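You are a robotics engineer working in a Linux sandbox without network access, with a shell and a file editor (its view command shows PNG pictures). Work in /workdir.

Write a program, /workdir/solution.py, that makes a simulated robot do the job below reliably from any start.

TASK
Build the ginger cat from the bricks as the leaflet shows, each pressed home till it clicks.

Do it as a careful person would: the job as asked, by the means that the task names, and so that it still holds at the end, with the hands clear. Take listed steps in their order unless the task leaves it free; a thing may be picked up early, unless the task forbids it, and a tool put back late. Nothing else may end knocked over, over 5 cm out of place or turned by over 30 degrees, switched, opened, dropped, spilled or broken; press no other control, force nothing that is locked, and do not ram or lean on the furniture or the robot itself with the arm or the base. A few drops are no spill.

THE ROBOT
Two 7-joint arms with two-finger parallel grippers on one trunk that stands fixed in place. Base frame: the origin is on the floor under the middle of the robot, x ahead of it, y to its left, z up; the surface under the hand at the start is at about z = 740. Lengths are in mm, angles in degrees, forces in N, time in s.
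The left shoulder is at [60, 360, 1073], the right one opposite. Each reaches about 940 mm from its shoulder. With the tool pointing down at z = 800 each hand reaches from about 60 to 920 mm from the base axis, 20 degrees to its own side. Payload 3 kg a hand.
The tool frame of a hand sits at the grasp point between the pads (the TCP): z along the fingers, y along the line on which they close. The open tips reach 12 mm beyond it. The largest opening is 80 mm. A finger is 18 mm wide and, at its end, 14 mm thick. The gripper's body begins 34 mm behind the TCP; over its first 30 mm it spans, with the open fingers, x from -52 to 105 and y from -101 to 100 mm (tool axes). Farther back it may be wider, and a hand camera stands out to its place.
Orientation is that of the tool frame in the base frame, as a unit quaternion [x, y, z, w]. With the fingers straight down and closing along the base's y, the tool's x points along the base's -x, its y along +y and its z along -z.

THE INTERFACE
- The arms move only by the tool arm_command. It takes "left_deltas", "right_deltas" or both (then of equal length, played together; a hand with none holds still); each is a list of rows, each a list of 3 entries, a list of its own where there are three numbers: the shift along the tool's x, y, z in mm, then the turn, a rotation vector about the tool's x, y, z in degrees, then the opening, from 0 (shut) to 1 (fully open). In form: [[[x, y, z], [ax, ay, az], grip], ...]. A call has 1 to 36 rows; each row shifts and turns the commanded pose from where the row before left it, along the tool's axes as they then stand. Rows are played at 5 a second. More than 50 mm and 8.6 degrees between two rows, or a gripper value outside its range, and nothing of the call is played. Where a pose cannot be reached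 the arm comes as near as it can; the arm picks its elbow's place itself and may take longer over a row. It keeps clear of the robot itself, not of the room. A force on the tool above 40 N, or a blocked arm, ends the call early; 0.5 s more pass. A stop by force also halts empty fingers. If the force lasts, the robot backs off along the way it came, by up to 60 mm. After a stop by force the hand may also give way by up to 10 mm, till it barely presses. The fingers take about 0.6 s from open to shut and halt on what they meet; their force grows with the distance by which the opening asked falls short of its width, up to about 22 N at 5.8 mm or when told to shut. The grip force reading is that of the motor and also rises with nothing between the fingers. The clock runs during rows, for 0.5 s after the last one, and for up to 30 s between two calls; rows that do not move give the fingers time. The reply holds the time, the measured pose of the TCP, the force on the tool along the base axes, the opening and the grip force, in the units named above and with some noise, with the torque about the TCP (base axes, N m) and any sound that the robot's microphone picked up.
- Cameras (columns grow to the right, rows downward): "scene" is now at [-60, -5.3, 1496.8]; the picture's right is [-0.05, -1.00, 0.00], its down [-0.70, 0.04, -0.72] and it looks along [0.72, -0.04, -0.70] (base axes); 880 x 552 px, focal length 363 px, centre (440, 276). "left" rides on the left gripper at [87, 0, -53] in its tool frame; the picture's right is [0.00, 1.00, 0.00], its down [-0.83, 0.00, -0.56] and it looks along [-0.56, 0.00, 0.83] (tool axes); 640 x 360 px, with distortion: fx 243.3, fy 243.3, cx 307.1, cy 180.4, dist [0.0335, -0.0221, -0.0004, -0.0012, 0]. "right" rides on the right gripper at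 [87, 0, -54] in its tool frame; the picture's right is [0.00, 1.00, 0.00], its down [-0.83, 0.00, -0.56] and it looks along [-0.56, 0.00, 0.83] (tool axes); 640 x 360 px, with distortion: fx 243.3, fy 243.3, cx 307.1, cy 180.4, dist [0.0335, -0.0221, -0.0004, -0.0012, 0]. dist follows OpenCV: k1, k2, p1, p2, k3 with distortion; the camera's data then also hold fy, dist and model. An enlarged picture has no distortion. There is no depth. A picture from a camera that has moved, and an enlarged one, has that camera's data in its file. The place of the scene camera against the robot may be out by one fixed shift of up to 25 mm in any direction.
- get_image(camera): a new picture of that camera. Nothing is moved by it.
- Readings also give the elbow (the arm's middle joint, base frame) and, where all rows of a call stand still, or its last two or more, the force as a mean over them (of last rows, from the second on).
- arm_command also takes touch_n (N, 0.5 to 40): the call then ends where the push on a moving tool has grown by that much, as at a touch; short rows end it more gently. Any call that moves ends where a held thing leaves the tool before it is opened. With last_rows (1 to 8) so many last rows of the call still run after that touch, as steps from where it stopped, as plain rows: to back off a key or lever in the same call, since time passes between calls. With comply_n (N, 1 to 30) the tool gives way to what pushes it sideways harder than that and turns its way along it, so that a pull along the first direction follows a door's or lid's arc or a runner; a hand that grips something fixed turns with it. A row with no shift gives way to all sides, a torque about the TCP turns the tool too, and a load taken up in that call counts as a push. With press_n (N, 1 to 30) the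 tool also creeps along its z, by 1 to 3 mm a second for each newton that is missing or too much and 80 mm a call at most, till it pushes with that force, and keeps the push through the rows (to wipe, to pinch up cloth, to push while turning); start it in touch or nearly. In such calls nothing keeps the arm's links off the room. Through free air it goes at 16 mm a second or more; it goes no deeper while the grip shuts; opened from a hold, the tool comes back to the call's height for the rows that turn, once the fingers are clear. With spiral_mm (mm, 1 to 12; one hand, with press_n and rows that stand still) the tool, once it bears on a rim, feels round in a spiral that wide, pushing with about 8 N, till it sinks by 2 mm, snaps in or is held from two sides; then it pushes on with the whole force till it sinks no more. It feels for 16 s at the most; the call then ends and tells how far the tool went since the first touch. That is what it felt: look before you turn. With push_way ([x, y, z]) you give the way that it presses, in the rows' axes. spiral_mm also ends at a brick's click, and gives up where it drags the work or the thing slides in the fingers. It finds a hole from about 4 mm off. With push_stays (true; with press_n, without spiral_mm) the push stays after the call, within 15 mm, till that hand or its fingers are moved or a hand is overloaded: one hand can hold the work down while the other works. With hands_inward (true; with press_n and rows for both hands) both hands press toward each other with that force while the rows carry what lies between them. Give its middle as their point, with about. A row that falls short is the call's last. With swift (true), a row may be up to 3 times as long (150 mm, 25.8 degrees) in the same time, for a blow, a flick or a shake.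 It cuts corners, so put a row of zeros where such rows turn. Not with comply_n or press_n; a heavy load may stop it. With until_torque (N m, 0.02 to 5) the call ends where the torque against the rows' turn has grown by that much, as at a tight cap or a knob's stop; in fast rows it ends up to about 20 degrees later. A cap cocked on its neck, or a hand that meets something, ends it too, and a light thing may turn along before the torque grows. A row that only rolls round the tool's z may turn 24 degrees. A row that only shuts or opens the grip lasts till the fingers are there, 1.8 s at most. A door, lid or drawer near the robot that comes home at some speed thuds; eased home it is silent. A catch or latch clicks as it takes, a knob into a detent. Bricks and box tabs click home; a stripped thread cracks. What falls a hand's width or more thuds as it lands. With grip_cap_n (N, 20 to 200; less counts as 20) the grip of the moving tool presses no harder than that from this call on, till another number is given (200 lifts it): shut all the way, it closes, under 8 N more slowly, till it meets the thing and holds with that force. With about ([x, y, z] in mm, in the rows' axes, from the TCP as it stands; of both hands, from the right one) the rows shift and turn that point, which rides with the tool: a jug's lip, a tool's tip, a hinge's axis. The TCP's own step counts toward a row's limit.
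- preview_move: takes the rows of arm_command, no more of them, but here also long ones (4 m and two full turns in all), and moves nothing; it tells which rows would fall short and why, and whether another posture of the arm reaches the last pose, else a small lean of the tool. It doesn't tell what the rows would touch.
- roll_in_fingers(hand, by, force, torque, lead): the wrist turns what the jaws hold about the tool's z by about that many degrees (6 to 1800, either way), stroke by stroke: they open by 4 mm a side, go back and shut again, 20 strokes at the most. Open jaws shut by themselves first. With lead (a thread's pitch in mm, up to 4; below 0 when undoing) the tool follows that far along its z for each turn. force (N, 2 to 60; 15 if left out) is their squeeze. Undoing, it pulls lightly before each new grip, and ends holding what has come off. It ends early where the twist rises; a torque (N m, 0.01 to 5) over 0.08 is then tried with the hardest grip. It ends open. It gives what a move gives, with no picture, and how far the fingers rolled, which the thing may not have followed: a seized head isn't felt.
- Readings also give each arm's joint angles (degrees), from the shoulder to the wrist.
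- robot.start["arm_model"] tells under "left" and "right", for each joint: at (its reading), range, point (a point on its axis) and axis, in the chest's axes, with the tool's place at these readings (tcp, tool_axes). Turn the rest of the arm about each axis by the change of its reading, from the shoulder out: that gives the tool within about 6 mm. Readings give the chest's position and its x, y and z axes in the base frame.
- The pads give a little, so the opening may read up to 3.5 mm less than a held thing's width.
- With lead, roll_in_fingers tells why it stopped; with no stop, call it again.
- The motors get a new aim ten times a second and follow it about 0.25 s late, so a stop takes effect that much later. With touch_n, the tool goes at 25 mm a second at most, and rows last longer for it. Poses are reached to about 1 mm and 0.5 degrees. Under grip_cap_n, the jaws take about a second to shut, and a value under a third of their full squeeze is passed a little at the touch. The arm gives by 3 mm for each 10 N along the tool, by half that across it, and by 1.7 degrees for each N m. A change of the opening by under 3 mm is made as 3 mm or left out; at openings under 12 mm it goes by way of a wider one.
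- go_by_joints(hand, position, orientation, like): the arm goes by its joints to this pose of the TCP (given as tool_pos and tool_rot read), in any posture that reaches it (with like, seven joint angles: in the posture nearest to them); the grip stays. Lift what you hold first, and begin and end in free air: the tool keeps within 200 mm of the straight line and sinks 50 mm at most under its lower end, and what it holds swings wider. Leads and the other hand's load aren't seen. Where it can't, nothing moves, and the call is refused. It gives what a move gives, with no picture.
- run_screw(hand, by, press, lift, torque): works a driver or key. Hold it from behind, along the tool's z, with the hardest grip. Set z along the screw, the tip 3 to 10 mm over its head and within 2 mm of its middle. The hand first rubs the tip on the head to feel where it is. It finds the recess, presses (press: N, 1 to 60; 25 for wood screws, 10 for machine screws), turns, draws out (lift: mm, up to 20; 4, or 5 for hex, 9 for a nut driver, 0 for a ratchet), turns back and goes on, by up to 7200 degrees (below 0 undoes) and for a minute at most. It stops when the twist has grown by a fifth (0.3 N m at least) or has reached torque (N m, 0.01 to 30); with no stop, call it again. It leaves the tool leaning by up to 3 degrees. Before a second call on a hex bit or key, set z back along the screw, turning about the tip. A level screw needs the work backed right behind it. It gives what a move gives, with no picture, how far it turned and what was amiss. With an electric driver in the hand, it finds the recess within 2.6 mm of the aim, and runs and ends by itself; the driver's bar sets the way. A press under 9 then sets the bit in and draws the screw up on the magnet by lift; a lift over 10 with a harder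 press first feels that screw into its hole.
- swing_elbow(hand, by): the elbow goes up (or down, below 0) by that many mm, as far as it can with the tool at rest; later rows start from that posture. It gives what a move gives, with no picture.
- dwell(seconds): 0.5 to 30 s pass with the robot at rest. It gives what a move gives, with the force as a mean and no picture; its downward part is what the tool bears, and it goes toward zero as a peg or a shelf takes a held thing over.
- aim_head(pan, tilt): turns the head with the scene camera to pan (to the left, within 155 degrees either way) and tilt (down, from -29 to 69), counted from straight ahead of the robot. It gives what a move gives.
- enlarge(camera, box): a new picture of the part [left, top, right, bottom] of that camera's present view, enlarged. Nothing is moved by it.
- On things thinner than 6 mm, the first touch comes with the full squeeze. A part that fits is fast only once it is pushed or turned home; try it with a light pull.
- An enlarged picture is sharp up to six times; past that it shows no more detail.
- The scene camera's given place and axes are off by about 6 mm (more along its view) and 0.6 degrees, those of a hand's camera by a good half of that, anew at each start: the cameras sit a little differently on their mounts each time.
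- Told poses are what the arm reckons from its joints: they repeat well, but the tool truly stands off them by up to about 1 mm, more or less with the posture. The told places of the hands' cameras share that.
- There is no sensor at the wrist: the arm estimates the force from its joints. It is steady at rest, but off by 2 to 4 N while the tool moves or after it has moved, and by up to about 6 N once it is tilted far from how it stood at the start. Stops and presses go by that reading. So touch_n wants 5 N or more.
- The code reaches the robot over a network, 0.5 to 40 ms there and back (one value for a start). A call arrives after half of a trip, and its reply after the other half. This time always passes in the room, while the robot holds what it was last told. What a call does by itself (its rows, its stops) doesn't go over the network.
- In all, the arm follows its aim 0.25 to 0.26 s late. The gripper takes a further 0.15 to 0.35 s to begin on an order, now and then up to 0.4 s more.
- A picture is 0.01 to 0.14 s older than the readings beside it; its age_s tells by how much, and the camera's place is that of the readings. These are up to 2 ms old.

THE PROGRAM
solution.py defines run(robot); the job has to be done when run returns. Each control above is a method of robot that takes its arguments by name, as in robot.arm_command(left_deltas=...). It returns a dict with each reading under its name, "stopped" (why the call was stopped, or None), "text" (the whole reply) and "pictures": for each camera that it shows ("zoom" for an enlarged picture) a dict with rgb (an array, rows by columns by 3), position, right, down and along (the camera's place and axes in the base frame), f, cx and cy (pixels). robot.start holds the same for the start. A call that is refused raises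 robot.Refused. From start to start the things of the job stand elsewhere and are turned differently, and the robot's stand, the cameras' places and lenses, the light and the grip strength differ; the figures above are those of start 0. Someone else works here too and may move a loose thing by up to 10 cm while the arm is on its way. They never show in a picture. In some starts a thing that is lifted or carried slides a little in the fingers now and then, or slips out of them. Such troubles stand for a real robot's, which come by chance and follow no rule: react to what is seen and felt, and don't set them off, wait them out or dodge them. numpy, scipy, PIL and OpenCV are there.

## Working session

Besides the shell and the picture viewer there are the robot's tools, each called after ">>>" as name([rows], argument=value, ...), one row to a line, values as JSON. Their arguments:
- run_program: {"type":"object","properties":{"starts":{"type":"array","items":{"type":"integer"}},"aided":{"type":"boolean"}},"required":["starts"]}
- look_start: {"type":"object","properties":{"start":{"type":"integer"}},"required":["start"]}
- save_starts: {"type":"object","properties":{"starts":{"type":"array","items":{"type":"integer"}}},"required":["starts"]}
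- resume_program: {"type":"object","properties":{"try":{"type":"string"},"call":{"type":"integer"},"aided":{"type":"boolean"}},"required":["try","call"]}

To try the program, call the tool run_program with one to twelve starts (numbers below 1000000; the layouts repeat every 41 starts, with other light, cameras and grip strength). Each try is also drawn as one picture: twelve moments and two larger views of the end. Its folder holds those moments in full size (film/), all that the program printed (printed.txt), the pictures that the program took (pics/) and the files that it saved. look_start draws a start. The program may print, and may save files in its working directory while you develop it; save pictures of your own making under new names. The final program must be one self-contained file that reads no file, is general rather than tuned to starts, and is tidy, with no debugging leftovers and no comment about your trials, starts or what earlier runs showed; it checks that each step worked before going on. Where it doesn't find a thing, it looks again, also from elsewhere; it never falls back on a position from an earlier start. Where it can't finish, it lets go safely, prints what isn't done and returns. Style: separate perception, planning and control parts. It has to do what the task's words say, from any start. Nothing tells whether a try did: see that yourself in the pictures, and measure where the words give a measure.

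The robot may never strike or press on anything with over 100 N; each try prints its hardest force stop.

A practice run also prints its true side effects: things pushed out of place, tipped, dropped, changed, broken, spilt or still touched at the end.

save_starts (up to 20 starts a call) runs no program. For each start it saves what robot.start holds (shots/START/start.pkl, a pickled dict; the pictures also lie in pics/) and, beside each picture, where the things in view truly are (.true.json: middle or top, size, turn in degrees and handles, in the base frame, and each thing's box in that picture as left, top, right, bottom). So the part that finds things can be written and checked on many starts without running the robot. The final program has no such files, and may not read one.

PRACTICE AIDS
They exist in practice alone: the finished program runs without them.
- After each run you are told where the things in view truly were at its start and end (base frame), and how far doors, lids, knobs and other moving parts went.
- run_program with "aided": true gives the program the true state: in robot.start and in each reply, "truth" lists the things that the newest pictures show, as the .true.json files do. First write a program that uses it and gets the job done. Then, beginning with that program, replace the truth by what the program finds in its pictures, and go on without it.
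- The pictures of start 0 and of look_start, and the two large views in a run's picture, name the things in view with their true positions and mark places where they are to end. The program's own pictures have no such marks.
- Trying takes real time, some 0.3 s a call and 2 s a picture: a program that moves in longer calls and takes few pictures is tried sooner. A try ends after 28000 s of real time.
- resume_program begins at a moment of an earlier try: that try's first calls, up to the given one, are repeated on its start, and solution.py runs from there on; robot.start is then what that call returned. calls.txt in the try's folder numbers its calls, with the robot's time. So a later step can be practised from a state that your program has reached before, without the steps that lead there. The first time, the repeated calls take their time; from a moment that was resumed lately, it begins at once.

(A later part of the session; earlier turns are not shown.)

```bash
cd /workdir; cat src/g_plan.py
```

```text
# ======================================================================================
# Planning: clearances and grasps
# ======================================================================================

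APPROACH = 70.0
PAD_MIDDLE = 3.3
LOW_TIPS, HIGH_TIPS = 1.2, 6.5
PITCHES = (0, -15, 15, -26, 25, 33, -34, 40, -42)


def edge_balls(solids, spacing, radius):
    """Balls along the edges of these bodies."""
    points = [np.linspace(start, end, int(np.linalg.norm(end - start) / spacing) + 2)
              for solid in solids for start, end, _, _ in solid.edges()]
    return np.insert(np.unique(np.vstack(points).round(3), axis=0), 3, radius, axis=1)


@lru_cache(maxsize=None)
def hand_balls(opening):
    return np.vstack([edge_balls(finger_solids(opening), 5, 1.0), HAND_BALLS])


@lru_cache(maxsize=None)
def piece_balls(kind):
    return edge_balls([kind.bounds], 8, 0.0)


def moved_balls(pose, balls):
    return np.column_stack([apply(pose, balls[:, :3]), balls[:, 3]])


def lowest(balls):
    return (balls[:, 2] - balls[:, 3]).min()


class Room:
    """Tells how far the robot keeps from a set of obstacles."""

    def __init__(self, solids):
        most = max(len(solid.planes) for solid in solids)
        self.planes = np.array([np.resize(solid.planes, (most, 4)) for solid in solids])

    def distances(self, points):
        return (self.planes[..., :3] @ points.T + self.planes[..., 3:]).max(axis=1).min(axis=0)

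    def clearance(self, balls):
        return (self.distances(balls[:, :3]) - balls[:, 3]).min()

    def for_arm(self, side, tool, opening):
        """The clearance of fingers, gripper, wrist and forearm, also from the table top."""
        wrist = wrist_of(tool, side)
        forearm = [[*wrist + share * (SHOULDER[side] - wrist), 68] for share in (0, 0.1, 0.2, 0.3)]
        balls = np.vstack([moved_balls(tool, hand_balls(opening)), forearm])
        return min(self.clearance(balls), lowest(balls[balls[:, 3] > 5]) - TABLE_Z)

    def for_approach(self, side, tool, opening):
        """The clearance on the way in along the fingers; below 0 also if that is out of reach."""
        least = np.inf if reach_left(tool, side) > 6 else -np.inf
        for back in (0, 20, APPROACH):
            if least > 0:
                least = min(least, self.for_arm(side, tool @ shift(z=-back), opening))
        return least


@dataclass
class Grasp:
    """A way to take a piece, or with no width to push it. hold: the piece's pose in the tool frame."""
    side: str
    tool: np.ndarray
    hold: np.ndarray
    width: float
    cost: float
    opening: float = 0.0


def fitted(grasp, room):
    """The grasp with an opening that keeps clear of the neighbours, or None."""
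    for spare, cost in ((12, 0), (6, 8)) if grasp.width else ((0, 0),):
        opening = round(grasp.width + spare)
        clearance = room.for_approach(grasp.side, grasp.tool, opening)
        if clearance > 0.1:
            return replace(grasp, opening=opening, cost=grasp.cost + cost + 2 * max(0, 4 - clearance))
    return None


def building_grasps(piece, step):
    """The grasps from which the right hand can set a piece on the cat.

    The fingers close across the cat, with the camera on the side of its head.
    """
    kind = piece.kind
    tips = HIGH_TIPS if kind.height == BRICK else LOW_TIPS
    hold = inverse(turn(z=180 - step.yaw) @ shift(-step.grip_at, 0, tips + TIP) @ DOWN)
    for yaw in range(0, 360, kind.period) if piece.standing else ():
        tool = piece.pose @ turn(z=yaw) @ inverse(hold)
        yield Grasp("right", tool, hold, 2 * kind.half[1], abs(tool_numbers(tool, "right")[3] - 60) / 40)


def fingers_have_room(step, hold):
    """Whether the fingers stay off the neighbour and off what lies under a piece that they hold so."""
    corners = apply(turn(z=step.yaw) @ inverse(hold), finger_solids(0)[0].corners)
    floor = -0.6 if step.bricks_below else STUD_HEIGHT
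    return corners[:, 2].min() > floor and (corners[:, 0] * step.beside).max() < step.kind.half[0] + 0.5


def fingertips_on(step):
    """The tool's pose, in a piece's frame, with the shut fingers on the part of its top that bears on studs."""
    along = step.kind.studs[0, 0] if step.kind.form == "slope" else step.grip_at
    return shift(along, 0, step.kind.bounds.corners[:, 2].max() + TIP) @ turn(z=180 - step.yaw) @ DOWN


def level_axes(piece):
    """The headings of those of a piece's long and cross axes that lie about level, both ways."""
    axes = [axis for axis in piece.pose[:3, :2].T if abs(axis[2]) < 0.45]
    return [heading(axis * way) for axis in axes for way in (1, -1)]


def lifted_to(tool, height):
    """The shift that brings the lowest corner of the fingers to this height."""
    return shift(z=height - apply(tool, finger_solids(0)[0].corners)[:, 2].min())


def plain_grasps(piece, skews=(0,), shares=(0, -0.2, 0.2), pitches=PITCHES):
    """The grasps of either hand on a piece, however it lies. Taken askew, it turns as the fingers shut."""
    corners = piece.corners
    middle = apply(piece.pose, piece.kind.body.corners).mean(axis=0)
    for closing, skew in itertools.product(level_axes(piece), skews):
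        frame = shift(*middle) @ turn(z=closing + skew - 90)
        length, width, _ = np.ptp(apply(inverse(frame), corners), axis=0)
        for pitch, share, rise in itertools.product(pitches, shares, (0, 6)) if width + 12 <= WIDEST else ():
            tool = frame @ shift(x=share * length) @ DOWN @ turn(y=pitch) @ shift(z=-PAD_MIDDLE)
            tool = shift(z=max(lifted_to(tool, corners[:, 2].min() + LOW_TIPS)[2, 3], 0) + rise) @ tool
            hold = inverse(tool) @ piece.pose
            if piece.kind.body.distance(apply(inverse(hold), [0, 0, PAD_MIDDLE])) < 7.5:
                cost = 0.5 * abs(pitch) + 0.6 * abs(share) * length + 0.1 * width + rise + 0.5 * abs(skew)
                yield from (Grasp(side, tool, hold, width, cost) for side in SHOULDER)


def strained_grasps(piece):
    """Grasps for a piece at the very end of the reach: askew, or by its end."""
    return plain_grasps(piece, (0, -12, 12, -24, 24), (0, -0.2, 0.2, -0.36, 0.36), (-26, 25, 33, 40))


def fingertip_poses(piece, way):
    """Hands, poses of their fingertips over a piece, and costs, for moving it on this heading."""
    frame = shift(*piece.corners.mean(axis=0)) @ turn(z=way)
    width = np.ptp(apply(inverse(frame), piece.corners)[:, 1])
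    for yaw, pitch, share in itertools.product(range(0, 360, 30), PITCHES, (0, -0.25, 0.25)):
        tool = frame @ shift(y=share * width) @ turn(z=yaw) @ DOWN @ turn(y=pitch) @ shift(9 * np.sign(pitch), 0, -TIP)
        cost = 0.3 * abs(pitch) + 60 * abs(share) + 8 * bool(yaw % 90)
        yield from ((side, tool, cost) for side in SHOULDER if reach_left(tool, side) > 0)


def pushes(piece, way):
    """Poses of the shut fingers behind a piece, from which they push it on this heading."""
    heights, own = piece.corners[:, 2], Room([piece.bounds])
    back = shift(*apply(turn(z=way), [-3, 0, 0]))
    for side, tool, cost in fingertip_poses(piece, way):
        tool = lifted_to(tool, max(heights.max() - 11, heights.min() + 2)) @ tool
        while own.clearance(moved_balls(tool, hand_balls(0))) < 2:
            tool, cost = back @ tool, cost + 0.6
        yield Grasp(side, tool, None, 0, cost)


def drags(piece, way):
    """Poses of the shut fingers bearing on a piece's top, from which they draw it on this heading."""
    for side, tool, cost in fingertip_poses(piece, way):
        yield Grasp(side, lifted_to(tool, piece.corners[:, 2].max() - 2.8) @ tool, None, 0, cost)


def remoteness(pose):
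    return min(gap(pose, shift(*shoulder)) for shoulder in SHOULDER.values())


def settled(kind, pose):
    """A piece after it has come to stand on the table under this pose."""
    return Piece(kind, level_pose(*pose[:2, 3], TABLE_Z, yaw_of(pose)))


def letting_go(kind, grasp):
    """The cost and the tool's pose, over the origin, of letting a piece go as upright as can be."""
    options = []
    for pitch in PITCHES + (48, 58, 69, 80):
        tool = DOWN @ turn(y=pitch)
        piece_height = -apply(tool @ grasp.hold, piece_model(kind).corners)[:, 2].min()
        hand_height = max(4 - lowest(moved_balls(tool, HAND_BALLS)), lifted_to(tool, 0.9)[2, 3])
        tilt, fall = tilt_of(tool @ grasp.hold), max(hand_height - piece_height, 0)
        cost = tilt + 1.5 * fall + 100 * (tilt > 78)
        options.append((cost, shift(z=TABLE_Z + piece_height + fall + 0.3) @ tool))
    return min(options, key=lambda option: option[0])


# ======================================================================================
# Planning: what to do next
# ======================================================================================

@dataclass
class Move:
    """A piece is added to the cat, or carried or pushed till the tool is at the pose end."""
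    action: str
    piece: Piece
    grasp: Grasp
    end: np.ndarray = None


class Planner:
    """Chooses moves, free places and ways from what is known of the table."""

    def __init__(self, table):
        self.table = table
        self.ground = None
        self.spots = None
        self.failed = []
        self.crowded = None

    def mark_out_ground(self):
        """Pieces are set down only among the places where things lay, so surely on the table."""
        places = [piece.pose[:2, 3] for piece in self.table.pieces]
        places = np.vstack([*places, apply(self.table.base, square(110))[:, :2]])
        self.ground = Solid([(*place, TABLE_Z + up) for place in places for up in (-99, 99)])
        grid = box(*map(np.arange, places.min(axis=0), places.max(axis=0), (15, 15)), [TABLE_Z + 3])
        self.spots = grid[self.ground.distance(grid) < 0]

    def due(self, kind):
        """The last step for which a piece of this kind is wanted."""
        return max(index for index, step in enumerate(STEPS) if step.kind == kind)

    def usable(self, grasps, room):
        """Those of these grasps that have room and have not failed before, the plainest first."""
        for grasp in sorted(grasps, key=lambda grasp: grasp.cost):
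            if not any(np.abs(to_vector(inverse(tool) @ grasp.tool)).max() < 5 for tool in self.failed):
                yield from filter(None, [fitted(grasp, room)])

    def best_building_grasp(self, piece, index, room):
        grasps = self.usable(building_grasps(piece, STEPS[index]), room)
        return min(grasps, key=lambda grasp: grasp.cost, default=None)

    def add(self, piece):
        """The move that adds this piece to the cat straight from where it lies, or None."""
        if piece.kind == STEPS[self.table.built].kind:
            grasp = self.best_building_grasp(piece, self.table.built, Room(self.table.obstacles(piece)))
            return grasp and Move("add", piece, grasp)
        return None

    def free_spots(self, piece, room):
        """The spots within the right hand's reach with room round this piece, near and roomy ones first."""
        free = room.distances(self.spots) - piece.radius
        cost = np.linalg.norm(self.spots - piece.pose[:3, 3], axis=1) - 8 * np.minimum(free, 35)
        good = (free > 8) & (np.linalg.norm(self.spots - SHOULDER["right"], axis=1) < 840)
        if self.crowded is not None and self.crowded.kind != piece.kind:
            good &= np.linalg.norm(self.spots - self.crowded.pose[:3, 3], axis=1) > 140
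        return [self.spots[index, :2] for index in np.argsort(cost) if good[index]]

    def set_down(self, piece, grasps):
        """The carry by one of these grasps to where the piece can be taken for building, or None."""
        index = self.table.built if piece.kind == STEPS[self.table.built].kind else self.due(piece.kind)
        room, later = (Room(self.table.obstacles(piece, count)) for count in (None, max(index, self.table.built)))
        releases = [(grasp, letting_go(piece.kind, grasp)[1]) for grasp in grasps]
        spots = self.free_spots(piece, room) if grasps else []
        for spot in spots[:20] + spots[20::8]:
            for change, (grasp, release) in itertools.product(sorted(range(-150, 181, 30), key=abs), releases):
                let_go = turn(z=tool_numbers(grasp.tool, grasp.side)[3] + change) @ release
                end = shift(*spot - apply(let_go @ grasp.hold, piece_model(piece.kind).middle)[:2]) @ let_go
                if room.for_approach(grasp.side, end, grasp.opening) < 2.5:
                    continue
                after = self.best_building_grasp(settled(piece.kind, end @ grasp.hold), index, later)
                if tilt_of(end @ grasp.hold) > 45 or after and after.cost < 5:
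                    return Move("carry", piece, grasp, end)
        return None

    def carry(self, piece, grasps_of=plain_grasps):
        grasps = [replace(grasp, cost=grasp.cost + (0 if piece.standing else 2 * letting_go(piece.kind, grasp)[0]))
                  for grasp in grasps_of(piece) if reach_left(grasp.tool, grasp.side) > 0]
        grasps = itertools.islice(self.usable(grasps, Room(self.table.obstacles(piece))), 12)
        return self.set_down(piece, sorted(grasps, key=lambda grasp: grasp.cost)[:6])

    def push(self, piece, starts_of=pushes):
        """The shortest push to where the piece can be taken, else one that brings it nearer, else None."""
        room = Room(self.table.obstacles(piece))
        balls = moved_balls(piece.pose, piece_balls(piece.kind))
        needed = min(2.0, room.clearance(balls) - 1)
        headings = [axis + change for axis in level_axes(piece)[:1] for change in range(0, 360, 90)]
        ways = {way: list(itertools.islice(self.usable(starts_of(piece, way), room), 12)) for way in headings}
        best, nearest = None, remoteness(piece.pose) - 12
        for distance, way in itertools.product(range(10, 131, 10), headings):
            travel = shift(*apply(turn(z=way), [distance, 0, 0]))
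            moved = Piece(piece.kind, travel @ piece.pose)
            free = room.clearance(moved_balls(travel, balls)) > needed and self.ground.distance(moved.pose[:3, 3]) < 25
            ways[way] = [start for start in ways[way] if free and room.for_approach(start.side, travel @ start.tool, 0) > 1]
            if ways[way] and distance > 10:
                move = Move("push", piece, ways[way][0], travel @ ways[way][0].tool)
                easy = (grasp for grasp in plain_grasps(moved, shares=[0]) if reach_left(grasp.tool, grasp.side) > 20)
                if any(self.usable(easy, room)):
                    return move
                if remoteness(moved.pose) < nearest:
                    best, nearest = move, remoteness(moved.pose)
        return best

    def move_for(self, *pieces):
        """The plainest move that can be made with any of these pieces, or None."""
        plans = (self.add, self.carry, self.push, partial(self.carry, grasps_of=strained_grasps),
                 partial(self.push, starts_of=drags))
        return next(filter(None, (plan(piece) for plan in plans for piece in pieces)), None)

    def walled_in(self, piece):
        """Whether the cat will have grown too tall beside this piece by the time it is wanted."""
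        room = Room(self.table.cat(self.due(piece.kind)))
        grasps = plain_grasps(piece, shares=[0], pitches=(0, -15, 15))
        return gap(piece.pose, self.table.base) < 240 and not any(self.usable(grasps, room))

    def next_move(self):
        """First fallen and walled-in pieces, then the leaflet's next one, or else what lies in its way."""
        table, wanted = self.table, STEPS[self.table.built].kind
        self.crowded = None
        pieces = sorted(table.pieces, key=lambda piece: gap(piece.pose, table.base))
        alike = [piece for piece in pieces if piece.kind == wanted]
        move = self.move_for(*(piece for piece in pieces if not piece.standing))
        move = move or self.move_for(*filter(self.walled_in, pieces))
        move = move or self.move_for(*alike)
        for self.crowded in () if move else alike:
            near = [piece for piece in pieces if 0 < gap(piece.pose, self.crowded.pose) < 135]
            move = self.move_for(*sorted(near, key=lambda piece: gap(piece.pose, self.crowded.pose)))
            if move:
                break
        if not move:
            raise Trouble(("there is no way to take the {}" if alike else "no {} is in sight").format(wanted))
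        return move

    def search_places(self):
        """Places from round which all of the ground can be seen, those near the cat first."""
        low, high = self.spots.min(axis=0)[:2] + 60, self.spots.max(axis=0)[:2] - 60
        places = box(*map(np.linspace, low, high, np.ceil((high - low) / 220).astype(int) + 1), [TABLE_Z])
        return sorted(places, key=lambda place: gap(shift(*place), self.table.base))

    def stands(self, place):
        """Hands and poses from which their camera sees a place: from the front, and from either side."""
        room = Room(self.table.obstacles())
        side = "left" if place[1] > 120 else "right"
        out = outward(shift(*place), side)
        for yaw in heading(out) + np.array([0, -80, 80]) * OUTWARD[side]:
            tools = [tool_pose((*place[:2] - back * out, TABLE_Z + height), yaw)
                     for height in range(110, 291, 30) for back in (0, 40, 80, 120)]
            good = (tool for tool in tools if reach_left(tool, side) > 10 and room.for_arm(side, tool, WIDEST) > 30)
            yield from ((side, tool) for tool in itertools.islice(good, 1))

    def way(self, side, start, goal, opening, load=None):
        """Poses to pass on the way between two poses: no higher than the things between them ask."""
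        room = Room(self.table.obstacles())
        margin = 30 if len(self.table.missing()) > (load is not None) else 12
        for height in np.arange(min(start[2, 3], goal[2, 3]), TABLE_Z + 330, 15):
            ends = [shift(z=max(height - pose[2, 3], 0)) @ pose for pose in (start, goal)]
            poses = tool_path(*ends, side, np.linspace(0, 1, 25))
            clear = np.array([room.for_arm(side, pose, opening) for pose in poses])
            if load is not None:
                clear = np.minimum(clear, [room.clearance(moved_balls(pose, load)) for pose in poses])
            if clear.min() >= max(min(margin, clear[0] - 1, clear[-1] - 1), 4):
                break
        return [*ends, goal]
```

```bash
cd /workdir; cat src/f_sight.py src/e_calib.py
```

```text
# ======================================================================================
# Perception: what is known of the table, and the looks that keep it up to date
# ======================================================================================

class Trouble(Exception):
    """Something is not as expected. place: where to look, if that is known."""

    def __init__(self, message, place=None):
        super().__init__(message)
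        self.place = place


class Table:
    """The base with the pieces built so far, the loose pieces and the leaflet."""

    def __init__(self):
        self.base = None
        self.built = 0
        self.pieces = []
        self.leaflet = None

    def cat(self, count=None):
        parts = cat_parts(self.built if count is None else count)
        return [kind.bounds.moved(self.base @ seat) for kind, seat in parts]

    def stand(self):
        return [] if self.leaflet is None else [LEAFLET_STAND.moved(self.leaflet)]

    def obstacles(self, without=None, count=None):
        return self.cat(count) + self.stand() + [piece.bounds for piece in self.pieces if piece is not without]

    def known(self):
        """Kind and pose of every piece whose place is known."""
        built = [(kind, self.base @ seat) for kind, seat in cat_parts(self.built)]
        return built + [(piece.kind, piece.pose) for piece in self.pieces]

    def missing(self):
        """The kinds of which more are needed than are known to lie about."""
        needed = Counter(step.kind for step in STEPS[self.built:])
        return list(needed - Counter(piece.kind for piece in self.pieces))

    def note(self, seen):
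        """Takes in pieces that were just seen; they replace what was thought to lie there."""
        for piece in seen:
            self.pieces = [old for old in self.pieces if not piece.overlaps(old)] + [piece]


class Sight:
    """Takes pictures and reads the table's state from them."""

    def __init__(self, robot, arms, table):
        self.robot, self.arms, self.table = robot, arms, table
        self.lenses, self.mounts, self.corrections = {}, {}, {}
        for name, picture in robot.start["pictures"].items():
            self.lenses[name] = picture["rgb"].shape[1::-1], (picture["cx"], picture["cy"]), picture["f"]
            self.mounts[name] = inverse(self.carrier(name)) @ camera_pose(picture)
            self.corrections[name] = np.eye(4)

    # ---- taking pictures

    def carrier(self, name):
        return self.arms[name].pose if name in self.arms else np.eye(4)

    def pixels(self, name, points):
        """Where a camera's whole picture would show these points now."""
        _, centre, focal_length = self.lenses[name]
        local = apply(inverse(self.carrier(name) @ self.mounts[name] @ self.corrections[name]), points)
        return centre + focal_length * local[:, :2] / np.maximum(local[:, 2:], 20)

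    def enlarge(self, name, pixels):
        """A view of the part of a camera's picture that holds these pixels."""
        size = np.array(self.lenses[name][0])
        low, high = pixels.min(axis=0).clip(0, size), pixels.max(axis=0).clip(0, size)
        span = size * max(np.max((high - low) / size), 1 / 5)
        corner = np.clip((low + high - span) / 2, 0, size - span)
        reply = self.robot.enlarge(camera=name, box=[int(round(edge)) for edge in (*corner, *corner + span)])
        view = View(reply["pictures"]["zoom"], self.corrections[name])
        if name in self.arms:
            view.tool = self.arms[name].pose = view.told @ inverse(self.mounts[name])
            view.blockers = [solid.moved(view.tool) for solid in finger_solids(self.arms[name].gap)]
        return view

    def look(self, name, points):
        return self.enlarge(name, self.pixels(name, points))

    def overview(self, name="scene"):
        return self.look(name, box((520, 1080), (-420, 280), (TABLE_Z, TABLE_Z + 120)))

    # ---- the table as a whole

    def sight_base(self, name, margin, height_doubt):
        """The camera's told pose and the bare base as this camera sees it, for solve_camera."""
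        x, y = BASE.half + margin
        view = self.look(name, apply(self.table.base, box((-x, x), (-y, y), [0])))
        fit = find_base(view, 0, height_doubt)
        return fit and (view.told, inverse(view.pose) @ facing_like(fit.pose, self.table.base))

    def follow_base(self, name):
        """Takes note if the base has been moved."""
        table = self.table
        fit = find_base(self.look(name, apply(table.base, square(170, (0, 90)))), table.built)
        if fit:
            seen = facing_like(fit.pose, table.base)
            if gap(seen, table.base) > 3 or abs(wrap(yaw_of(seen) - yaw_of(table.base))) > 1.5:
                table.base = seen

    def survey(self):
        """Finds the leaflet and the loose pieces with the scene camera; the arms are out of the way."""
        table, overview = self.table, self.overview()
        leaflet = find_leaflet(overview)
        if leaflet:
            table.leaflet = leaflet.pose
        overview = overview.behind(table.cat())
        table.pieces = [piece for piece in table.pieces
                        if not piece.standing or not overview.shows(piece.corners, -np.inf).all()]
        pixels = self.pixels("scene", box((520, 1010), (-600, 450), [TABLE_Z]))
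        low, high, size = pixels.min(axis=0), pixels.max(axis=0), np.array([205, 128])
        counts = np.ceil((high - low - size) / (size - (50, 35))).clip(min=0).astype(int) + 1
        for corner in itertools.product(*map(np.linspace, low, high - size, counts)):
            self.read_pieces(self.enlarge("scene", np.array([corner, corner + size])))

    # ---- loose pieces

    def read_pieces(self, view):
        """Notes the pieces in a view that stand on the table."""
        table = self.table
        others = table.cat() + table.stand() + [piece.bounds for piece in table.pieces if not piece.standing]
        seen = find_pieces(view, [solid.corners for solid in others])
        table.note(seen)
        return seen

    def read_stray(self, view, kind, guesses):
        """Notes a piece of this kind in a view, however it lies."""
        piece = find_stray(view, kind, self.table.known(), guesses)
        self.table.pieces += [piece] if piece else []
        return piece

    def look_at_piece(self, side, piece):
        """The piece as the hand's camera finds it now, near where it was, or None."""
        view = self.look(side, piece.corners.mean(axis=0) * [1, 1, 0] + square(piece.radius + 35, [piece.pose[2, 3]]))
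        self.table.pieces.remove(piece)
        for seen in self.read_pieces(view) if piece.standing else ():
            if seen.kind == piece.kind and gap(seen.pose, piece.pose) < 20:
                if seen.support > 0.68:
                    return seen
                self.table.pieces.remove(seen)
        return self.read_stray(view, piece.kind, [piece.pose]) if piece.kind in self.table.missing() else None

    def look_for_missing(self, side, place):
        """Looks for the missing pieces round a place."""
        table = self.table
        view = self.look(side, place + square(130))
        self.read_pieces(view)
        view.blockers += table.stand()
        colours = Colours(view)
        for kind in table.missing():
            patches = stray_blobs(view, colours, kind, table.known())
            spots = [view.on_level(centre_of(blob), TABLE_Z + BRICK / 2) for blob in patches]
            for spot in sorted(spots, key=lambda spot: np.linalg.norm(spot - place))[:3]:
                close = self.look(side, spot + square(np.linalg.norm(kind.half) + 30))
                if self.read_stray(close, kind, ()):
                    break

    # ---- the piece in hand, and its seat

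    @staticmethod
    def read_hold(view, kind, hold):
        """The pose of a held piece in the tool frame; between the pads it can only slide and swing."""
        across = np.abs(hold[1, :3]) > 0.7
        fits = []
        for swing in (0, 9):
            fitter = EdgeFitter(view, piece_model(kind), view.tool @ hold)
            fitter.search(np.r_[np.where(across, 1.6, 6.4), np.where(across, swing, 0)])
            fitter.refine(np.r_[np.where(across, 1.0, 3.0), np.where(across, 0.5 + swing / 3, 0.5)])
            fits.append(fitter.result())
        fit = fits[int(fits[1].support > fits[0].support + 0.06)]
        return Fit(inverse(view.tool) @ fit.pose, fit.support, fit.shown)

    def read_cat(self, view):
        """Notes where the cat is in a close view of it."""
        fitter = EdgeFitter(view, cat_model(self.table.built), self.table.base).search((5, 5, 0, 0, 0, 2))
        fit = fitter.refine((9, 9, 2, 0, 0, 9)).result()
        if fit.support < 0.5:
            self.follow_base("right")
            raise Trouble("the cat is not where it was")
        self.table.base = fit.pose

    def view_of_seat(self, step, pose):
        """A view of a piece at this pose together with the cat round its seat."""
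        around = apply(self.table.base @ step.seat @ turn(z=step.yaw), box((-24, 60), (-45, 45), [0]))
        return self.look("right", np.vstack([apply(pose, step.kind.bounds.corners), around]))

    def look_at_seat(self, step, hold):
        """Finds the held piece and the cat in one picture. Gives the hold."""
        view = self.view_of_seat(step, self.arms["right"].pose @ hold)
        held = self.read_hold(view.behind(self.table.cat()), step.kind, hold)
        if held.support < 0.45:
            raise Trouble("the {} is not in the fingers as it was taken".format(step.kind))
        self.read_cat(view.behind([step.kind.bounds.moved(view.tool @ held.pose)]))
        return held.pose

    def rise_on_seat(self, step):
        """How far over its seat a piece stands that was let go there; None if it is not there."""
        seat = self.table.base @ step.seat
        view = self.view_of_seat(step, seat)
        self.read_cat(view.behind([step.kind.bounds.moved(seat)]))
        seat = self.table.base @ step.seat
        fitter = EdgeFitter(view.behind(self.table.cat()), piece_model(step.kind), shift(z=1.6) @ seat)
        fit = fitter.search((0, 0, 3.2, 0, 0, 0)).refine((0.05, 0.05, 9, 0.2, 0.2, 0.1)).result()
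        return fit.pose[2, 3] - seat[2, 3] if fit.support > 0.5 else None


# ======================================================================================
# Perception: the cameras' true places
# ======================================================================================

def solve_camera(sightings, doubt, base, base_doubt):
    """A camera's correction, the base's pose and the misfit, from where the base seemed to be.

    sightings: pairs of the camera's told pose and the base's pose in the camera's frame.
    doubt: how far the camera's place (mm) and axes (degrees) may be off.
    base, base_doubt: where the base is thought to be, and how far that may be off.
    """
    marks = box((-80, 80), (-48, 48), [FLAT])
    spreads = np.r_[np.repeat(doubt, 3), base_doubt, base_doubt, min(base_doubt, 1.0), base_doubt]

    def unpack(values):
        placed = level_pose(*base[:2, 3] + values[6:8], TABLE_Z + values[8], yaw_of(base) + values[9])
        return from_vector(values[:6]), placed

    def misfit(values):
        correction, placed = unpack(values)
        errors = [apply(told @ correction @ seen, marks) - apply(placed, marks) for told, seen in sightings]
        return np.r_[np.ravel(errors) / 0.5, values / spreads]

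    solution = least_squares(misfit, np.zeros(10))
    return *unpack(solution.x), 0.5 * np.sqrt(np.mean(solution.fun[:-10] ** 2))


def facing_like(pose, reference):
    """The bare base looks the same when turned half round; this picks the nearer of the two."""
    return pose if abs(wrap(yaw_of(pose) - yaw_of(reference))) < 90 else pose @ turn(z=180)
```

```bash
cd /workdir; cat src/d_detect.py
```

```text
# ======================================================================================
# Perception: finding the pieces, the base and the leaflet
# ======================================================================================

FAMILY = {"white": "white", "green": "green", "orange": "warm", "red": "warm", "brown": "warm"}
TABLE_TONES = np.array([0.07, -0.2, 5.0])


class Colours:
    """A picture's pixels sorted by their colour against that of the table round them."""

    def __init__(self, view):
        logs = np.log(cv2.GaussianBlur(view.rgb, (0, 0), 1.2) + 6)
        tones = np.dstack([logs[..., 0] - logs[..., 1], logs[..., 2] - logs[..., 1], logs[..., 0]])
        plain = np.all(np.abs(tones - TABLE_TONES)[..., :2] < (0.36, 0.38), axis=2) & (view.rgb.max(axis=2) > 55)
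        typical = np.median(tones[plain], axis=0) if plain.any() else TABLE_TONES
        bare = plain & np.all(np.abs(tones - typical)[..., :2] < (0.1, 0.11), axis=2)
        reach = 25 * view.scale(view.on_level(view.size / 2, TABLE_Z))
        for _ in range(2):
            self.tones = tones - self._spread(tones, bare, typical, reach)
            bare &= self.tones[..., 1] < 0.025
        red, blue, light = self.tones.transpose(2, 0, 1)
        self.table = self._largest_hull(bare)
        grey = (np.abs(red) < 0.2) & (light > -0.9)
        lit = widen(grey & (blue > 0.06), -2)
        near_lit = cv2.distanceTransform(1 - lit, cv2.DIST_L2, 3) < 0.6 * reach
        shaded = grey & near_lit & (cv2.GaussianBlur(blue.clip(-0.05, 0.08), (0, 0), 1.5) > 0.022)
        self.masks = {"warm": red > 0.22, "green": red < -0.25, "white": shaded}

    @staticmethod
    def _spread(tones, bare, typical, reach, thin=8):
        """The table's tones, carried over the things that lie on it."""
        weighted = np.dstack([tones * bare[..., None], bare]).astype(np.float32)
        small = cv2.resize(weighted, None, fx=1 / thin, fy=1 / thin, interpolation=cv2.INTER_AREA)
        small = cv2.GaussianBlur(small, (0, 0), max(reach / thin, 1.0))
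        mean = (small[..., :3] + 1e-3 * typical) / (small[..., 3:] + 1e-3)
        return cv2.resize(mean.astype(np.float32), tones.shape[1::-1])

    @staticmethod
    def _largest_hull(mask):
        hull = np.zeros(mask.shape, np.uint8)
        for blob in blobs(widen(mask, -2), 1)[:1]:
            fill(hull, cv2.convexHull(cv2.findNonZero(blob.astype(np.uint8)))[:, 0])
        return hull > 0

    def name(self, region):
        """The colour of a region of the picture."""
        if not region.any():
            return None
        red, blue, light = np.median(self.tones[region], axis=0)
        if red < -0.2:
            return "green"
        if red < 0.15:
            return "white" if blue > 0.02 else None
        if light < -0.5 and red < 1.0:
            return "brown"
        return "red" if red > 0.7 and blue > -0.35 * red else "orange"


def blobs(mask, least):
    """The connected parts of a mask with at least so many pixels, the largest first."""
    _, labels, stats, _ = cv2.connectedComponentsWithStats(mask.astype(np.uint8))
    areas = stats[1:, cv2.CC_STAT_AREA]
    return [labels == 1 + i for i in np.argsort(-areas)[:40] if areas[i] >= least]


def centre_of(blob):
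    return np.argwhere(blob).mean(axis=0)[::-1]


@dataclass(eq=False)
class Piece:
    """A loose piece where it was last seen."""
    kind: Kind
    pose: np.ndarray
    support: float = 0.0

    @property
    def corners(self):
        return apply(self.pose, piece_model(self.kind).corners)

    @property
    def bounds(self):
        return self.kind.bounds.moved(self.pose)

    @property
    def radius(self):
        return np.linalg.norm(self.kind.half)

    @property
    def standing(self):
        """Whether it is on the table, the right way up."""
        return tilt_of(self.pose) < 0.5 and abs(self.pose[2, 3] - TABLE_Z) < 0.5

    def overlaps(self, other):
        return self.bounds.distance(other.bounds.corners.mean(axis=0)) < 3


class Silhouettes:
    """Lays the outlines of models over one blob, seen from above on the level z, 1 mm a cell."""

    def __init__(self, view, blob, unknown, z, margin):
        self.eye, self.z = view.eye, z
        rim = view.on_level(cv2.convexHull(cv2.findNonZero(blob.astype(np.uint8)))[:, 0], z)[:, :2]
        self.spot = (rim.min(axis=0) + rim.max(axis=0)) / 2
        reach = np.minimum(rim.max(axis=0) - self.spot, 200) + margin
        self.origin = self.spot - reach
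        xs, ys = np.meshgrid(*(start + np.arange(2 * size) for start, size in zip(self.origin, reach)))
        pixels = view.project(np.dstack([xs, ys, np.full_like(xs, z)]))
        self.worth = sample(np.where(blob, 1, np.where(unknown, 0, -1)).astype(np.float32), pixels)
        self.worth /= max(self.worth.clip(min=0).sum(), 1)

    def best(self, model, rest):
        """The best place for a model that rests in this way, with the share of the blob it explains."""
        pose = shift(*self.spot, self.z) @ rest
        rays = apply(pose, model.corners) - self.eye
        cast = self.eye[:2] + rays[:, :2] * (self.z - self.eye[2]) / rays[:, 2:]
        low = cast.min(axis=0)
        size = (np.ceil(cast.max(axis=0) - low) + 1).astype(int)[::-1]
        if np.any(size > self.worth.shape):
            return -np.inf, pose
        stamp = np.zeros(size, np.uint8)
        fill(stamp, cv2.convexHull((cast - low).astype(np.float32))[:, 0])
        _, score, _, at = cv2.minMaxLoc(cv2.matchTemplate(self.worth, stamp.astype(np.float32), cv2.TM_CCORR))
        parallax = (self.eye[2] - apply(pose, model.middle)[2]) / (self.eye[2] - self.z)
        return score, shift(*(self.origin + at - low) * parallax) @ pose

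    def ranked(self, model, rests, count):
        return sorted((self.best(model, rest) for rest in rests), key=lambda found: -found[0])[:count]


def upright(period, step=9):
    return [turn(z=yaw) for yaw in range(0, period, step)]


def explain_blob(view, colours, blob, unknown, family):
    """The piece that best accounts for a blob, or for a part of it."""
    shapes = {(kind.form, kind.columns): kind for kind in KINDS if FAMILY[kind.colour] == family}
    silhouettes = Silhouettes(view, blob, unknown, TABLE_Z, 30)
    guesses = [(score, kind, pose) for kind in shapes.values()
               for score, pose in silhouettes.ranked(piece_model(kind), upright(kind.period), 4 if kind.period > 180 else 2)]
    top = max(score for score, _, _ in guesses)
    best, best_merit = None, 0.0
    for score, shape, pose in guesses:
        if score < 0.62 * top:
            continue
        fit = EdgeFitter(view, piece_model(shape), pose).search((3, 3, 0, 0, 0, 8)).refine(ON_TABLE).result()
        region = view.mask([apply(fit.pose, shape.body.corners)])
        kind = Kind(colours.name(region & ~unknown), shape.form, shape.columns)
        inside, outside = (region & blob).sum(), (region & ~blob & ~unknown).sum()
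        merit = fit.support + 0.5 * (inside - outside) / (blob.sum() * top)
        if kind in KINDS and fit.support > 0.55 and fit.shown > 0.6 and inside > 1.5 * outside and merit > best_merit:
            best, best_merit = Piece(kind, fit.pose, fit.support), merit
    return best


def find_pieces(view, known):
    """The loose pieces in a picture. known: corner sets of other things that it may show."""
    colours = Colours(view)
    unknown = view.mask([solid.corners for solid in view.blockers] + list(known), 2)
    pieces = []
    for family, mask in colours.masks.items():
        queue = blobs(widen(widen(mask & ~unknown, -1), 1), 60)
        while queue:
            blob = queue.pop()
            spot = view.on_level(centre_of(blob), TABLE_Z + FLAT)
            area = blob.sum() / view.scale(spot) ** 2
            cut = blob[[0, -1]].any() or blob[:, [0, -1]].any()
            if cut or not (200 < area < 12000 and colours.table[blob].mean() > 0.3):
                continue
            piece = explain_blob(view, colours, blob, unknown, family)
            if piece:
                pieces.append(piece)
                taken = view.mask([piece.corners], view.scale(spot))
                unknown |= taken
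                queue += blobs(widen(widen(blob & ~taken, -2), 2), 60)
    return pieces


@lru_cache(maxsize=None)
def tipped_rests(kind):
    """A piece tipped over each of its edges by several angles, with its lowest corner on the level 0."""
    rests = []
    for edge, angle in itertools.product(range(0, kind.period, 90), (0, 20, 42, 66, 90, 120, 155, 180)):
        tipped = turn(y=angle) @ turn(z=edge)
        corners = apply(tipped, piece_model(kind).corners)
        rests.append(shift(*-apply(tipped, piece_model(kind).middle)[:2], -corners[:, 2].min()) @ tipped)
    return rests


def stray_blobs(view, colours, kind, known):
    """The patches of a piece's colour that the known things, pairs of kind and pose, do not explain."""
    family = FAMILY[kind.colour]
    scale = view.scale(view.on_level(view.size / 2, TABLE_Z))
    alike = [apply(pose, piece_model(other).corners) for other, pose in known if FAMILY[other.colour] == family]
    fingers = [solid.corners for solid in view.blockers]
    mask = colours.masks[family] & ~view.mask(alike + fingers, 2 * scale)
    found = blobs(widen(widen(mask, -1.5 * scale), 1.5 * scale), 80 * scale ** 2)
    return [blob for blob in found if blob.sum() < 15000 * scale ** 2]


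def levels_under(view, blob, solids):
    """The heights at which the thing that makes this blob might rest."""
    levels = {TABLE_Z}
    for solid in solids:
        top = solid.corners[:, 2].max()
        middle = view.on_level(centre_of(blob), top + 8)
        if solid.distance(middle - [0, 0, 9]) < 14 and all(other.distance(middle) > 0 for other in solids):
            levels.add(round(top))
    return levels


def find_stray(view, kind, known, guesses=()):
    """A piece that may lie in any way, also on other things, or None. guesses: poses to try as well."""
    colours, model = Colours(view), piece_model(kind)
    solids = [other.bounds.moved(pose) for other, pose in known]
    patches = stray_blobs(view, colours, kind, known)
    hiding = [solid for solid, (other, _) in zip(solids, known) if other != BASE or kind.colour == BASE.colour]
    unknown = view.mask([solid.corners for solid in view.blockers + hiding], 2)
    poses = list(guesses)
    for blob in patches[:2]:
        ranked = []
        for level in levels_under(view, blob, solids):
            silhouettes = Silhouettes(view, blob, unknown, level, 30)
            for rest in tipped_rests(kind):
                ranked += silhouettes.ranked(model, [spin @ rest for spin in upright(360, 12)], 3)
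        poses += [pose for _, pose in sorted(ranked, key=lambda found: -found[0])[:60]]
    coloured, covered = colours.masks[FAMILY[kind.colour]], view.mask([solid.corners for solid in view.blockers], 2)
    view = view.behind(hiding)
    best, best_merit = None, 0.0
    for pose in poses:
        fitter = EdgeFitter(view, model, pose).search((2.4, 2.4, 2.4, 0, 0, 0))
        fitter.refine(UNBOUND, (2.5, 2, 1.5, 1.2)).pick_edges()
        fit = fitter.refine(UNBOUND).result()
        corners, region = apply(fit.pose, model.corners), view.mask([apply(fit.pose, kind.body.corners)])
        sunk = max([TABLE_Z - corners[:, 2].min()] + [-solid.distance(corners).min() - STUD_HEIGHT for solid in solids])
        if fit.support < 0.5 or fit.shown < 0.4 or sunk > 3 or colours.name(region & ~covered) != kind.colour:
            continue
        merit = fit.support + 0.5 * max([(region & blob).sum() / blob.sum() for blob in patches], default=0)
        merit -= (region & ~coloured & ~unknown).sum() / region.sum()
        if merit > best_merit and not any(solid.distance(apply(fit.pose, model.middle)) < 0 for solid in solids):
            best, best_merit = fit, merit
    if best and tilt_of(best.pose) < 6 and abs(best.pose[2, 3] - TABLE_Z) < 2.5:
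        level = level_pose(*best.pose[:2, 3], TABLE_Z, yaw_of(best.pose))
        best = EdgeFitter(view, model, level).refine(ON_TABLE, (2, 1.5, 1, 0.6, 0.4)).result()
    return best and Piece(kind, best.pose, best.support)


def find_base(view, count=0, height_doubt=0.0):
    """The base with so many pieces on it, wherever it is in the picture, or None."""
    colours = Colours(view)
    coloured = colours.masks["warm"] | colours.masks["white"] if count else False
    green = colours.masks["green"]
    unknown = view.mask([solid.corners for solid in view.blockers], 2) | coloured | green
    heights = TABLE_Z + np.linspace(-height_doubt, height_doubt, 7 if height_doubt else 1)
    model, fits = cat_model(count), []
    for blob in blobs(widen(widen(widen(green, 3), -6), 3), 200)[:3]:
        if blob.sum() / view.scale(view.on_level(centre_of(blob), TABLE_Z)) ** 2 < 2500:
            continue
        rough = Silhouettes(view, blob, unknown, TABLE_Z, 90).ranked(cat_model(0), upright(180, 4), 1)[0][1]
        rests = [turn(z=yaw_of(rough) + change) for change in np.arange(-6, 7, 1.5)]
        guesses = [Silhouettes(view, blob, unknown, z, 90).ranked(cat_model(0), rests, 1)[0] for z in heights]
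        for _, pose in sorted(guesses, key=lambda guess: -guess[0])[:2]:
            for flip in (0, 180) if count else (0,):
                fitter = EdgeFitter(view, model, pose @ turn(z=flip))
                fitter.search((5, 5, height_doubt / 3, 0, 0, 1.5), 1.2)
                fitter.refine(UNBOUND if height_doubt else ON_TABLE, (1.2, 1, 1, 0.8, 0.6, 0.5, 0.4))
                fits.append(fitter.result())
    best = max(fits, key=lambda fit: fit.support, default=None)
    return best if best and best.support > 0.55 and best.shown > 0.5 else None


def find_leaflet(view):
    """The leaflet's pose, found from the green view from above that is printed on it, or None."""
    mark = apply(SHEET, [0, *np.mean(SHEET_PLAN_VIEW, axis=1)])
    fits = []
    for blob in blobs(widen(Colours(view).masks["green"], 1), 150)[:4]:
        spot = view.on_level(centre_of(blob), TABLE_Z + mark[2])
        for yaw in range(-48, 49, 8):
            fitter = EdgeFitter(view, leaflet_model(), level_pose(*spot, yaw) @ shift(*-mark))
            fitter.search((21, 15, 0, 0, 0, 4), 3.0).refine(ON_TABLE, (4, 3, 2, 2))
            fits.append(fitter.result())
    best = max(fits, key=lambda fit: fit.support * fit.shown, default=None)
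    return best if best and best.support > 0.5 and best.shown > 0.45 else None
```

```bash
cd /workdir; cat src/c_fit.py
```

```text
# ======================================================================================
# Perception: pictures and the fitting of edge models
# ======================================================================================

BODY_EDGE, STUD_RIM, STUD_HOLE = range(3)


class View:
    """A picture without distortion, with its camera and what is known to block its sight."""

    def __init__(self, picture, correction):
        self.rgb = np.asarray(picture["rgb"], np.float32)
        self.size = np.array(self.rgb.shape[1::-1])
        self.f = float(picture["f"])
        self.centre = np.array([picture["cx"], picture["cy"]], float) - PIXEL_SHIFT
        self.told = camera_pose(picture)
        self.pose = self.told @ correction
        self.tool = None
        self.blockers = []
        self.tensor, self.directions = self._edge_maps()

    def _edge_maps(self):
        """The colour gradient's tensor, and the edges as vectors of twice their angle."""
        smooth = cv2.GaussianBlur(self.rgb, (0, 0), 0.9)
        dx = cv2.Sobel(smooth, cv2.CV_32F, 1, 0, scale=1 / 8)
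        dy = cv2.Sobel(smooth, cv2.CV_32F, 0, 1, scale=1 / 8)
        tensor = np.stack([(dx * dx).sum(2), (dx * dy).sum(2), (dy * dy).sum(2)], axis=2)
        light = cv2.GaussianBlur(self.rgb.max(axis=2), (0, 0), 12) + 40
        tensor /= (light * light)[..., None]
        doubled = np.stack([tensor[..., 0] - tensor[..., 2], 2 * tensor[..., 1]], axis=2)
        strength = np.sqrt(np.linalg.norm(doubled, axis=2, keepdims=True)) + 1e-9
        return tensor, doubled / (strength * (strength + EDGE_CONTRAST))

    @property
    def eye(self):
        return self.pose[:3, 3]

    def behind(self, solids):
        """The same view, with these bodies in the way as well."""
        view = copy.copy(self)
        view.blockers = self.blockers + list(solids)
        return view

    def project(self, points):
        local = (np.asarray(points) - self.eye) @ self.pose[:3, :3]
        return self.centre + self.f * local[..., :2] / np.maximum(local[..., 2:], 1.0)

    def on_level(self, pixels, z):
        """Where the rays through these pixels meet the level z."""
        flat = (np.asarray(pixels, float) - self.centre) / self.f
        rays = np.concatenate([flat, np.ones_like(flat[..., :1])], axis=-1) @ self.pose[:3, :3].T
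        return self.eye + rays * (z - self.eye[2]) / np.minimum(rays[..., 2:], -1e-3)

    def scale(self, point):
        """Pixels for each mm at this point."""
        return self.f / max((point - self.eye) @ self.pose[:3, 2], 1.0)

    def shows(self, points, border=2):
        pixels = self.project(points)
        shown = np.all((pixels > border) & (pixels < self.size - 1 - border), axis=1)
        for solid in self.blockers:
            shown &= ~solid.hides(points, self.eye)
        return shown

    def outline(self, corners):
        return cv2.convexHull(self.project(corners).clip(-9999, 9999).astype(np.float32))[:, 0]

    def mask(self, corner_sets, grow=0):
        """The pixels that these convex bodies cover."""
        mask = np.zeros(self.rgb.shape[:2], np.uint8)
        for corners in corner_sets:
            fill(mask, self.outline(corners))
        return widen(mask, grow) > 0


PIXEL_SHIFT = 0.5
EDGE_CONTRAST = 0.012


def camera_pose(picture):
    pose = shift(*picture["position"])
    axes = np.column_stack([picture[name] for name in ("right", "down", "along")])
    pose[:3, :3] = Rotation.from_matrix(axes).as_matrix()
    return pose


def fill(mask, polygon):
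    cv2.fillConvexPoly(mask, np.round(polygon * 16).astype(np.int32), 1, shift=4)


def widen(mask, pixels):
    """Grows a mask by so many pixels, or shrinks it if they are below 0."""
    radius = int(round(abs(pixels)))
    disc = cv2.getStructuringElement(cv2.MORPH_ELLIPSE, (2 * radius + 1,) * 2)
    return (cv2.dilate if pixels > 0 else cv2.erode)(mask.astype(np.uint8), disc)


def sample(image, pixels):
    """The image between its pixels; pixels has the shape (n, m, 2)."""
    return cv2.remap(image, pixels.astype(np.float32), None, cv2.INTER_LINEAR)


class Model:
    """The edges of bodies and studs that move as one, as points with their tangents."""

    def __init__(self, solids, studs=()):
        self.solids, self.studs = solids, np.reshape(studs, (-1, 3))
        rows = [row for solid in self.solids for row in self._body_rows(solid)]
        rows += [row for stud in self.studs for row in self._stud_rows(stud)]
        table = np.array(rows)
        self.points, self.tangents = table[:, 0:3], table[:, 3:6]
        self.faces, self.sort = table[:, 6:12].reshape(-1, 2, 3), table[:, 12]
        tops = self.points[self.sort == STUD_RIM]
        self.corners = np.vstack([solid.corners for solid in self.solids] + [tops])
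        self.middle = (self.corners.min(axis=0) + self.corners.max(axis=0)) / 2

    @staticmethod
    def _body_rows(solid, spacing=2.0):
        for start, end, first, second in solid.edges():
            length = np.linalg.norm(end - start)
            count = max(int(length / spacing), 2)
            for share in (np.arange(count) + 0.5) / count:
                point = start + share * (end - start)
                yield [*point, *(end - start) / length, *first, *second, BODY_EDGE]

    @staticmethod
    def _stud_rows(foot, count=12):
        for angle in (np.arange(count) + 0.5) * 2 * np.pi / count:
            out = np.array([np.cos(angle), np.sin(angle), 0])
            for radius, sort in ((STUD_RADIUS, STUD_RIM), (HOLE_RADIUS, STUD_HOLE)):
                point = foot + radius * out + [0, 0, STUD_HEIGHT]
                yield [*point, -out[1], out[0], 0, 0, 0, 1, 0, 0, 1, sort]

    def facing(self, eye):
        """The indices of the edge points that the model does not hide from this eye."""
        rays = eye - self.points
        rays /= np.linalg.norm(rays, axis=1, keepdims=True)
        index = np.flatnonzero((np.einsum("nfk,nk->nf", self.faces, rays) > 0.02).any(axis=1))
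        for solid in self.solids:
            index = index[~solid.hides(self.points[index], eye)]
        body = index[self.sort[index] == BODY_EDGE]
        points, rays = self.points[body, None], rays[body, None]
        rise = self.studs[:, 2] + STUD_HEIGHT * 0.8 - points[..., 2]
        passing = points[..., :2] + rays[..., :2] * (rise / np.maximum(rays[..., 2], 0.05))[..., None]
        near = np.linalg.norm(passing - self.studs[:, :2], axis=2) < STUD_RADIUS + 0.5
        return np.setdiff1d(index, body[(near & (rise > 0)).any(axis=1)])


@lru_cache(maxsize=None)
def piece_model(kind):
    return Model([kind.body], kind.studs)


@lru_cache(maxsize=None)
def cat_model(count):
    """The base with the first so many pieces on it."""
    parts = cat_parts(count)
    return Model([kind.body.moved(seat) for kind, seat in parts],
                 np.vstack([apply(seat, kind.studs) for kind, seat in parts]))


@lru_cache(maxsize=None)
def leaflet_model():
    """The sheet's outline and that of the green view from above on it."""
    return Model([Solid(box(depths, *sides)).moved(SHEET)
                  for depths, sides in (((0, 0.4), SHEET_SIZE), ((-0.4, 0), SHEET_PLAN_VIEW))])


@dataclass
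class Fit:
    """A model's pose, how well the picture bears its edges out, and the share of them in view."""
    pose: np.ndarray
    support: float
    shown: float


class EdgeFitter:
    """Moves a model till its edges lie on those of a picture.

    Moves are six numbers: shifts along and turns about the model's own axes, at its middle.
    """

    def __init__(self, view, model, pose):
        self.view, self.model, self.pose = view, model, pose
        self.pick_edges()

    def pick_edges(self):
        facing = self.model.facing(apply(inverse(self.pose), self.view.eye))
        self.index = facing[self.view.shows(apply(self.pose, self.model.points[facing]))]
        self.shown = len(self.index) / max(len(facing), 1)

    def moved(self, move):
        return self.pose @ shift(*self.model.middle) @ from_vector(move) @ shift(*-self.model.middle)

    def layout(self, stride=1):
        """The edge points in the picture, their normals, and their travel for each move."""
        index = self.index[::stride]
        points = self.model.points[index]
        pixels = self.view.project(apply(self.pose, points))
        along = self.view.project(apply(self.pose, points + 0.1 * self.model.tangents[index])) - pixels
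        normals = along[:, ::-1] * [1, -1] / (np.linalg.norm(along, axis=1, keepdims=True) + 1e-9)
        travel = [self.view.project(apply(self.moved(move), points)) - pixels for move in np.eye(6) * 0.1]
        return pixels, normals, np.stack(travel, axis=2) / 0.1

    @staticmethod
    def agreement(directions, pixels, normals):
        """How well the picture's edges agree with the model's, for each set of pixels."""
        doubled = np.column_stack([normals[:, 0] ** 2 - normals[:, 1] ** 2, 2 * normals.prod(axis=1)])
        return np.einsum("mnk,nk->mn", sample(directions, pixels), doubled)

    def search(self, spans, step=0.8):
        """Tries a grid of moves within these spans and takes the best."""
        if len(self.index) < 12:
            return self
        pixels, normals, travel = self.layout(stride=2 * (len(self.index) // 700) + 1)
        radius = np.linalg.norm(self.model.corners - self.model.middle, axis=1).max()
        steps = [step] * 3 + [1.5 * np.degrees(step / radius)] * 3
        axes = [np.arange(-round(span / size), round(span / size) + 1) * size for span, size in zip(spans, steps)]
        moves = np.array(list(itertools.product(*axes)), np.float32)
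        blur = 0.4 * step * self.view.scale(self.pose[:3, 3])
        directions = cv2.GaussianBlur(self.view.directions, (0, 0), blur)
        rates = travel.reshape(-1, 6).T.astype(np.float32)
        scores = [self.agreement(directions, pixels + (chunk @ rates).reshape(len(chunk), -1, 2), normals).mean(1)
                  for chunk in np.array_split(moves, len(moves) // 1000 + 1)]
        self.pose = self.moved(moves[np.argmax(np.concatenate(scores))])
        self.pick_edges()
        return self

    def offsets(self, pixels, normals, reach):
        """How far along its normal each point finds an edge, and how clear that edge is."""
        along = np.linspace(-1.5, 1.5, 25) * reach
        tensor = sample(self.view.tensor, pixels[:, None] + along[:, None] * normals[:, None])
        nx, ny = normals[:, :1], normals[:, 1:]
        profile = np.sqrt(np.maximum(
            nx * nx * tensor[..., 0] + 2 * nx * ny * tensor[..., 1] + ny * ny * tensor[..., 2], 0))
        profile = cv2.GaussianBlur(profile, (7, 1), 0.4 / (along[1] - along[0]))
        left, middle, right = profile[:, :-2], profile[:, 1:-1], profile[:, 2:]
        clear = middle / (middle + 2 * EDGE_CONTRAST) * ((middle >= left) & (middle > right))
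        best = np.argmax(clear * np.exp(-(along[1:-1] / reach) ** 2), axis=1)
        at = np.arange(len(best)), best
        bend = np.maximum(2 * middle[at] - left[at] - right[at], 1e-9)
        fine = np.clip((right[at] - left[at]) / (2 * bend), -0.5, 0.5)
        return along[best + 1] + fine * (along[1] - along[0]), clear[at] ** 2

    def refine(self, freedom, reaches=(1.0, 0.8, 0.6, 0.5, 0.4, 0.4)):
        """Least squares on the nearest edges. freedom: how far each move may be off beforehand."""
        stiffness = np.diag(1 / np.maximum(freedom, 1e-4) ** 2)
        total = np.zeros(6)
        scale = self.view.scale(self.pose[:3, 3])
        for reach in reaches if len(self.index) >= 12 else ():
            reach = max(reach * scale, 1.3)
            pixels, normals, travel = self.layout()
            offsets, clear = self.offsets(pixels, normals, reach)
            rates = np.einsum("nk,nkm->nm", normals, travel)
            move = np.zeros(6)
            for _ in range(4):
                weights = clear / (1 + ((offsets - rates @ move) / (0.4 * reach)) ** 2) ** 2
                move = np.linalg.solve((rates.T * weights) @ rates + stiffness,
                                       (rates.T * weights) @ offsets - stiffness @ total)
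            total += move
            self.pose = self.moved(move)
        return self

    def result(self):
        if len(self.index) < 12:
            return Fit(self.pose, 0.0, self.shown)
        pixels, normals, _ = self.layout()
        agreement = self.agreement(self.view.directions, pixels[None], normals)[0]
        body = self.model.sort[self.index] == BODY_EDGE
        support = np.mean([agreement[group].mean() for group in (body, ~body) if group.sum() >= 6])
        return Fit(self.pose, float(support), self.shown)


ON_TABLE = (9, 9, 0, 0, 0, 9)
UNBOUND = (9, 9, 9, 9, 9, 9)
```

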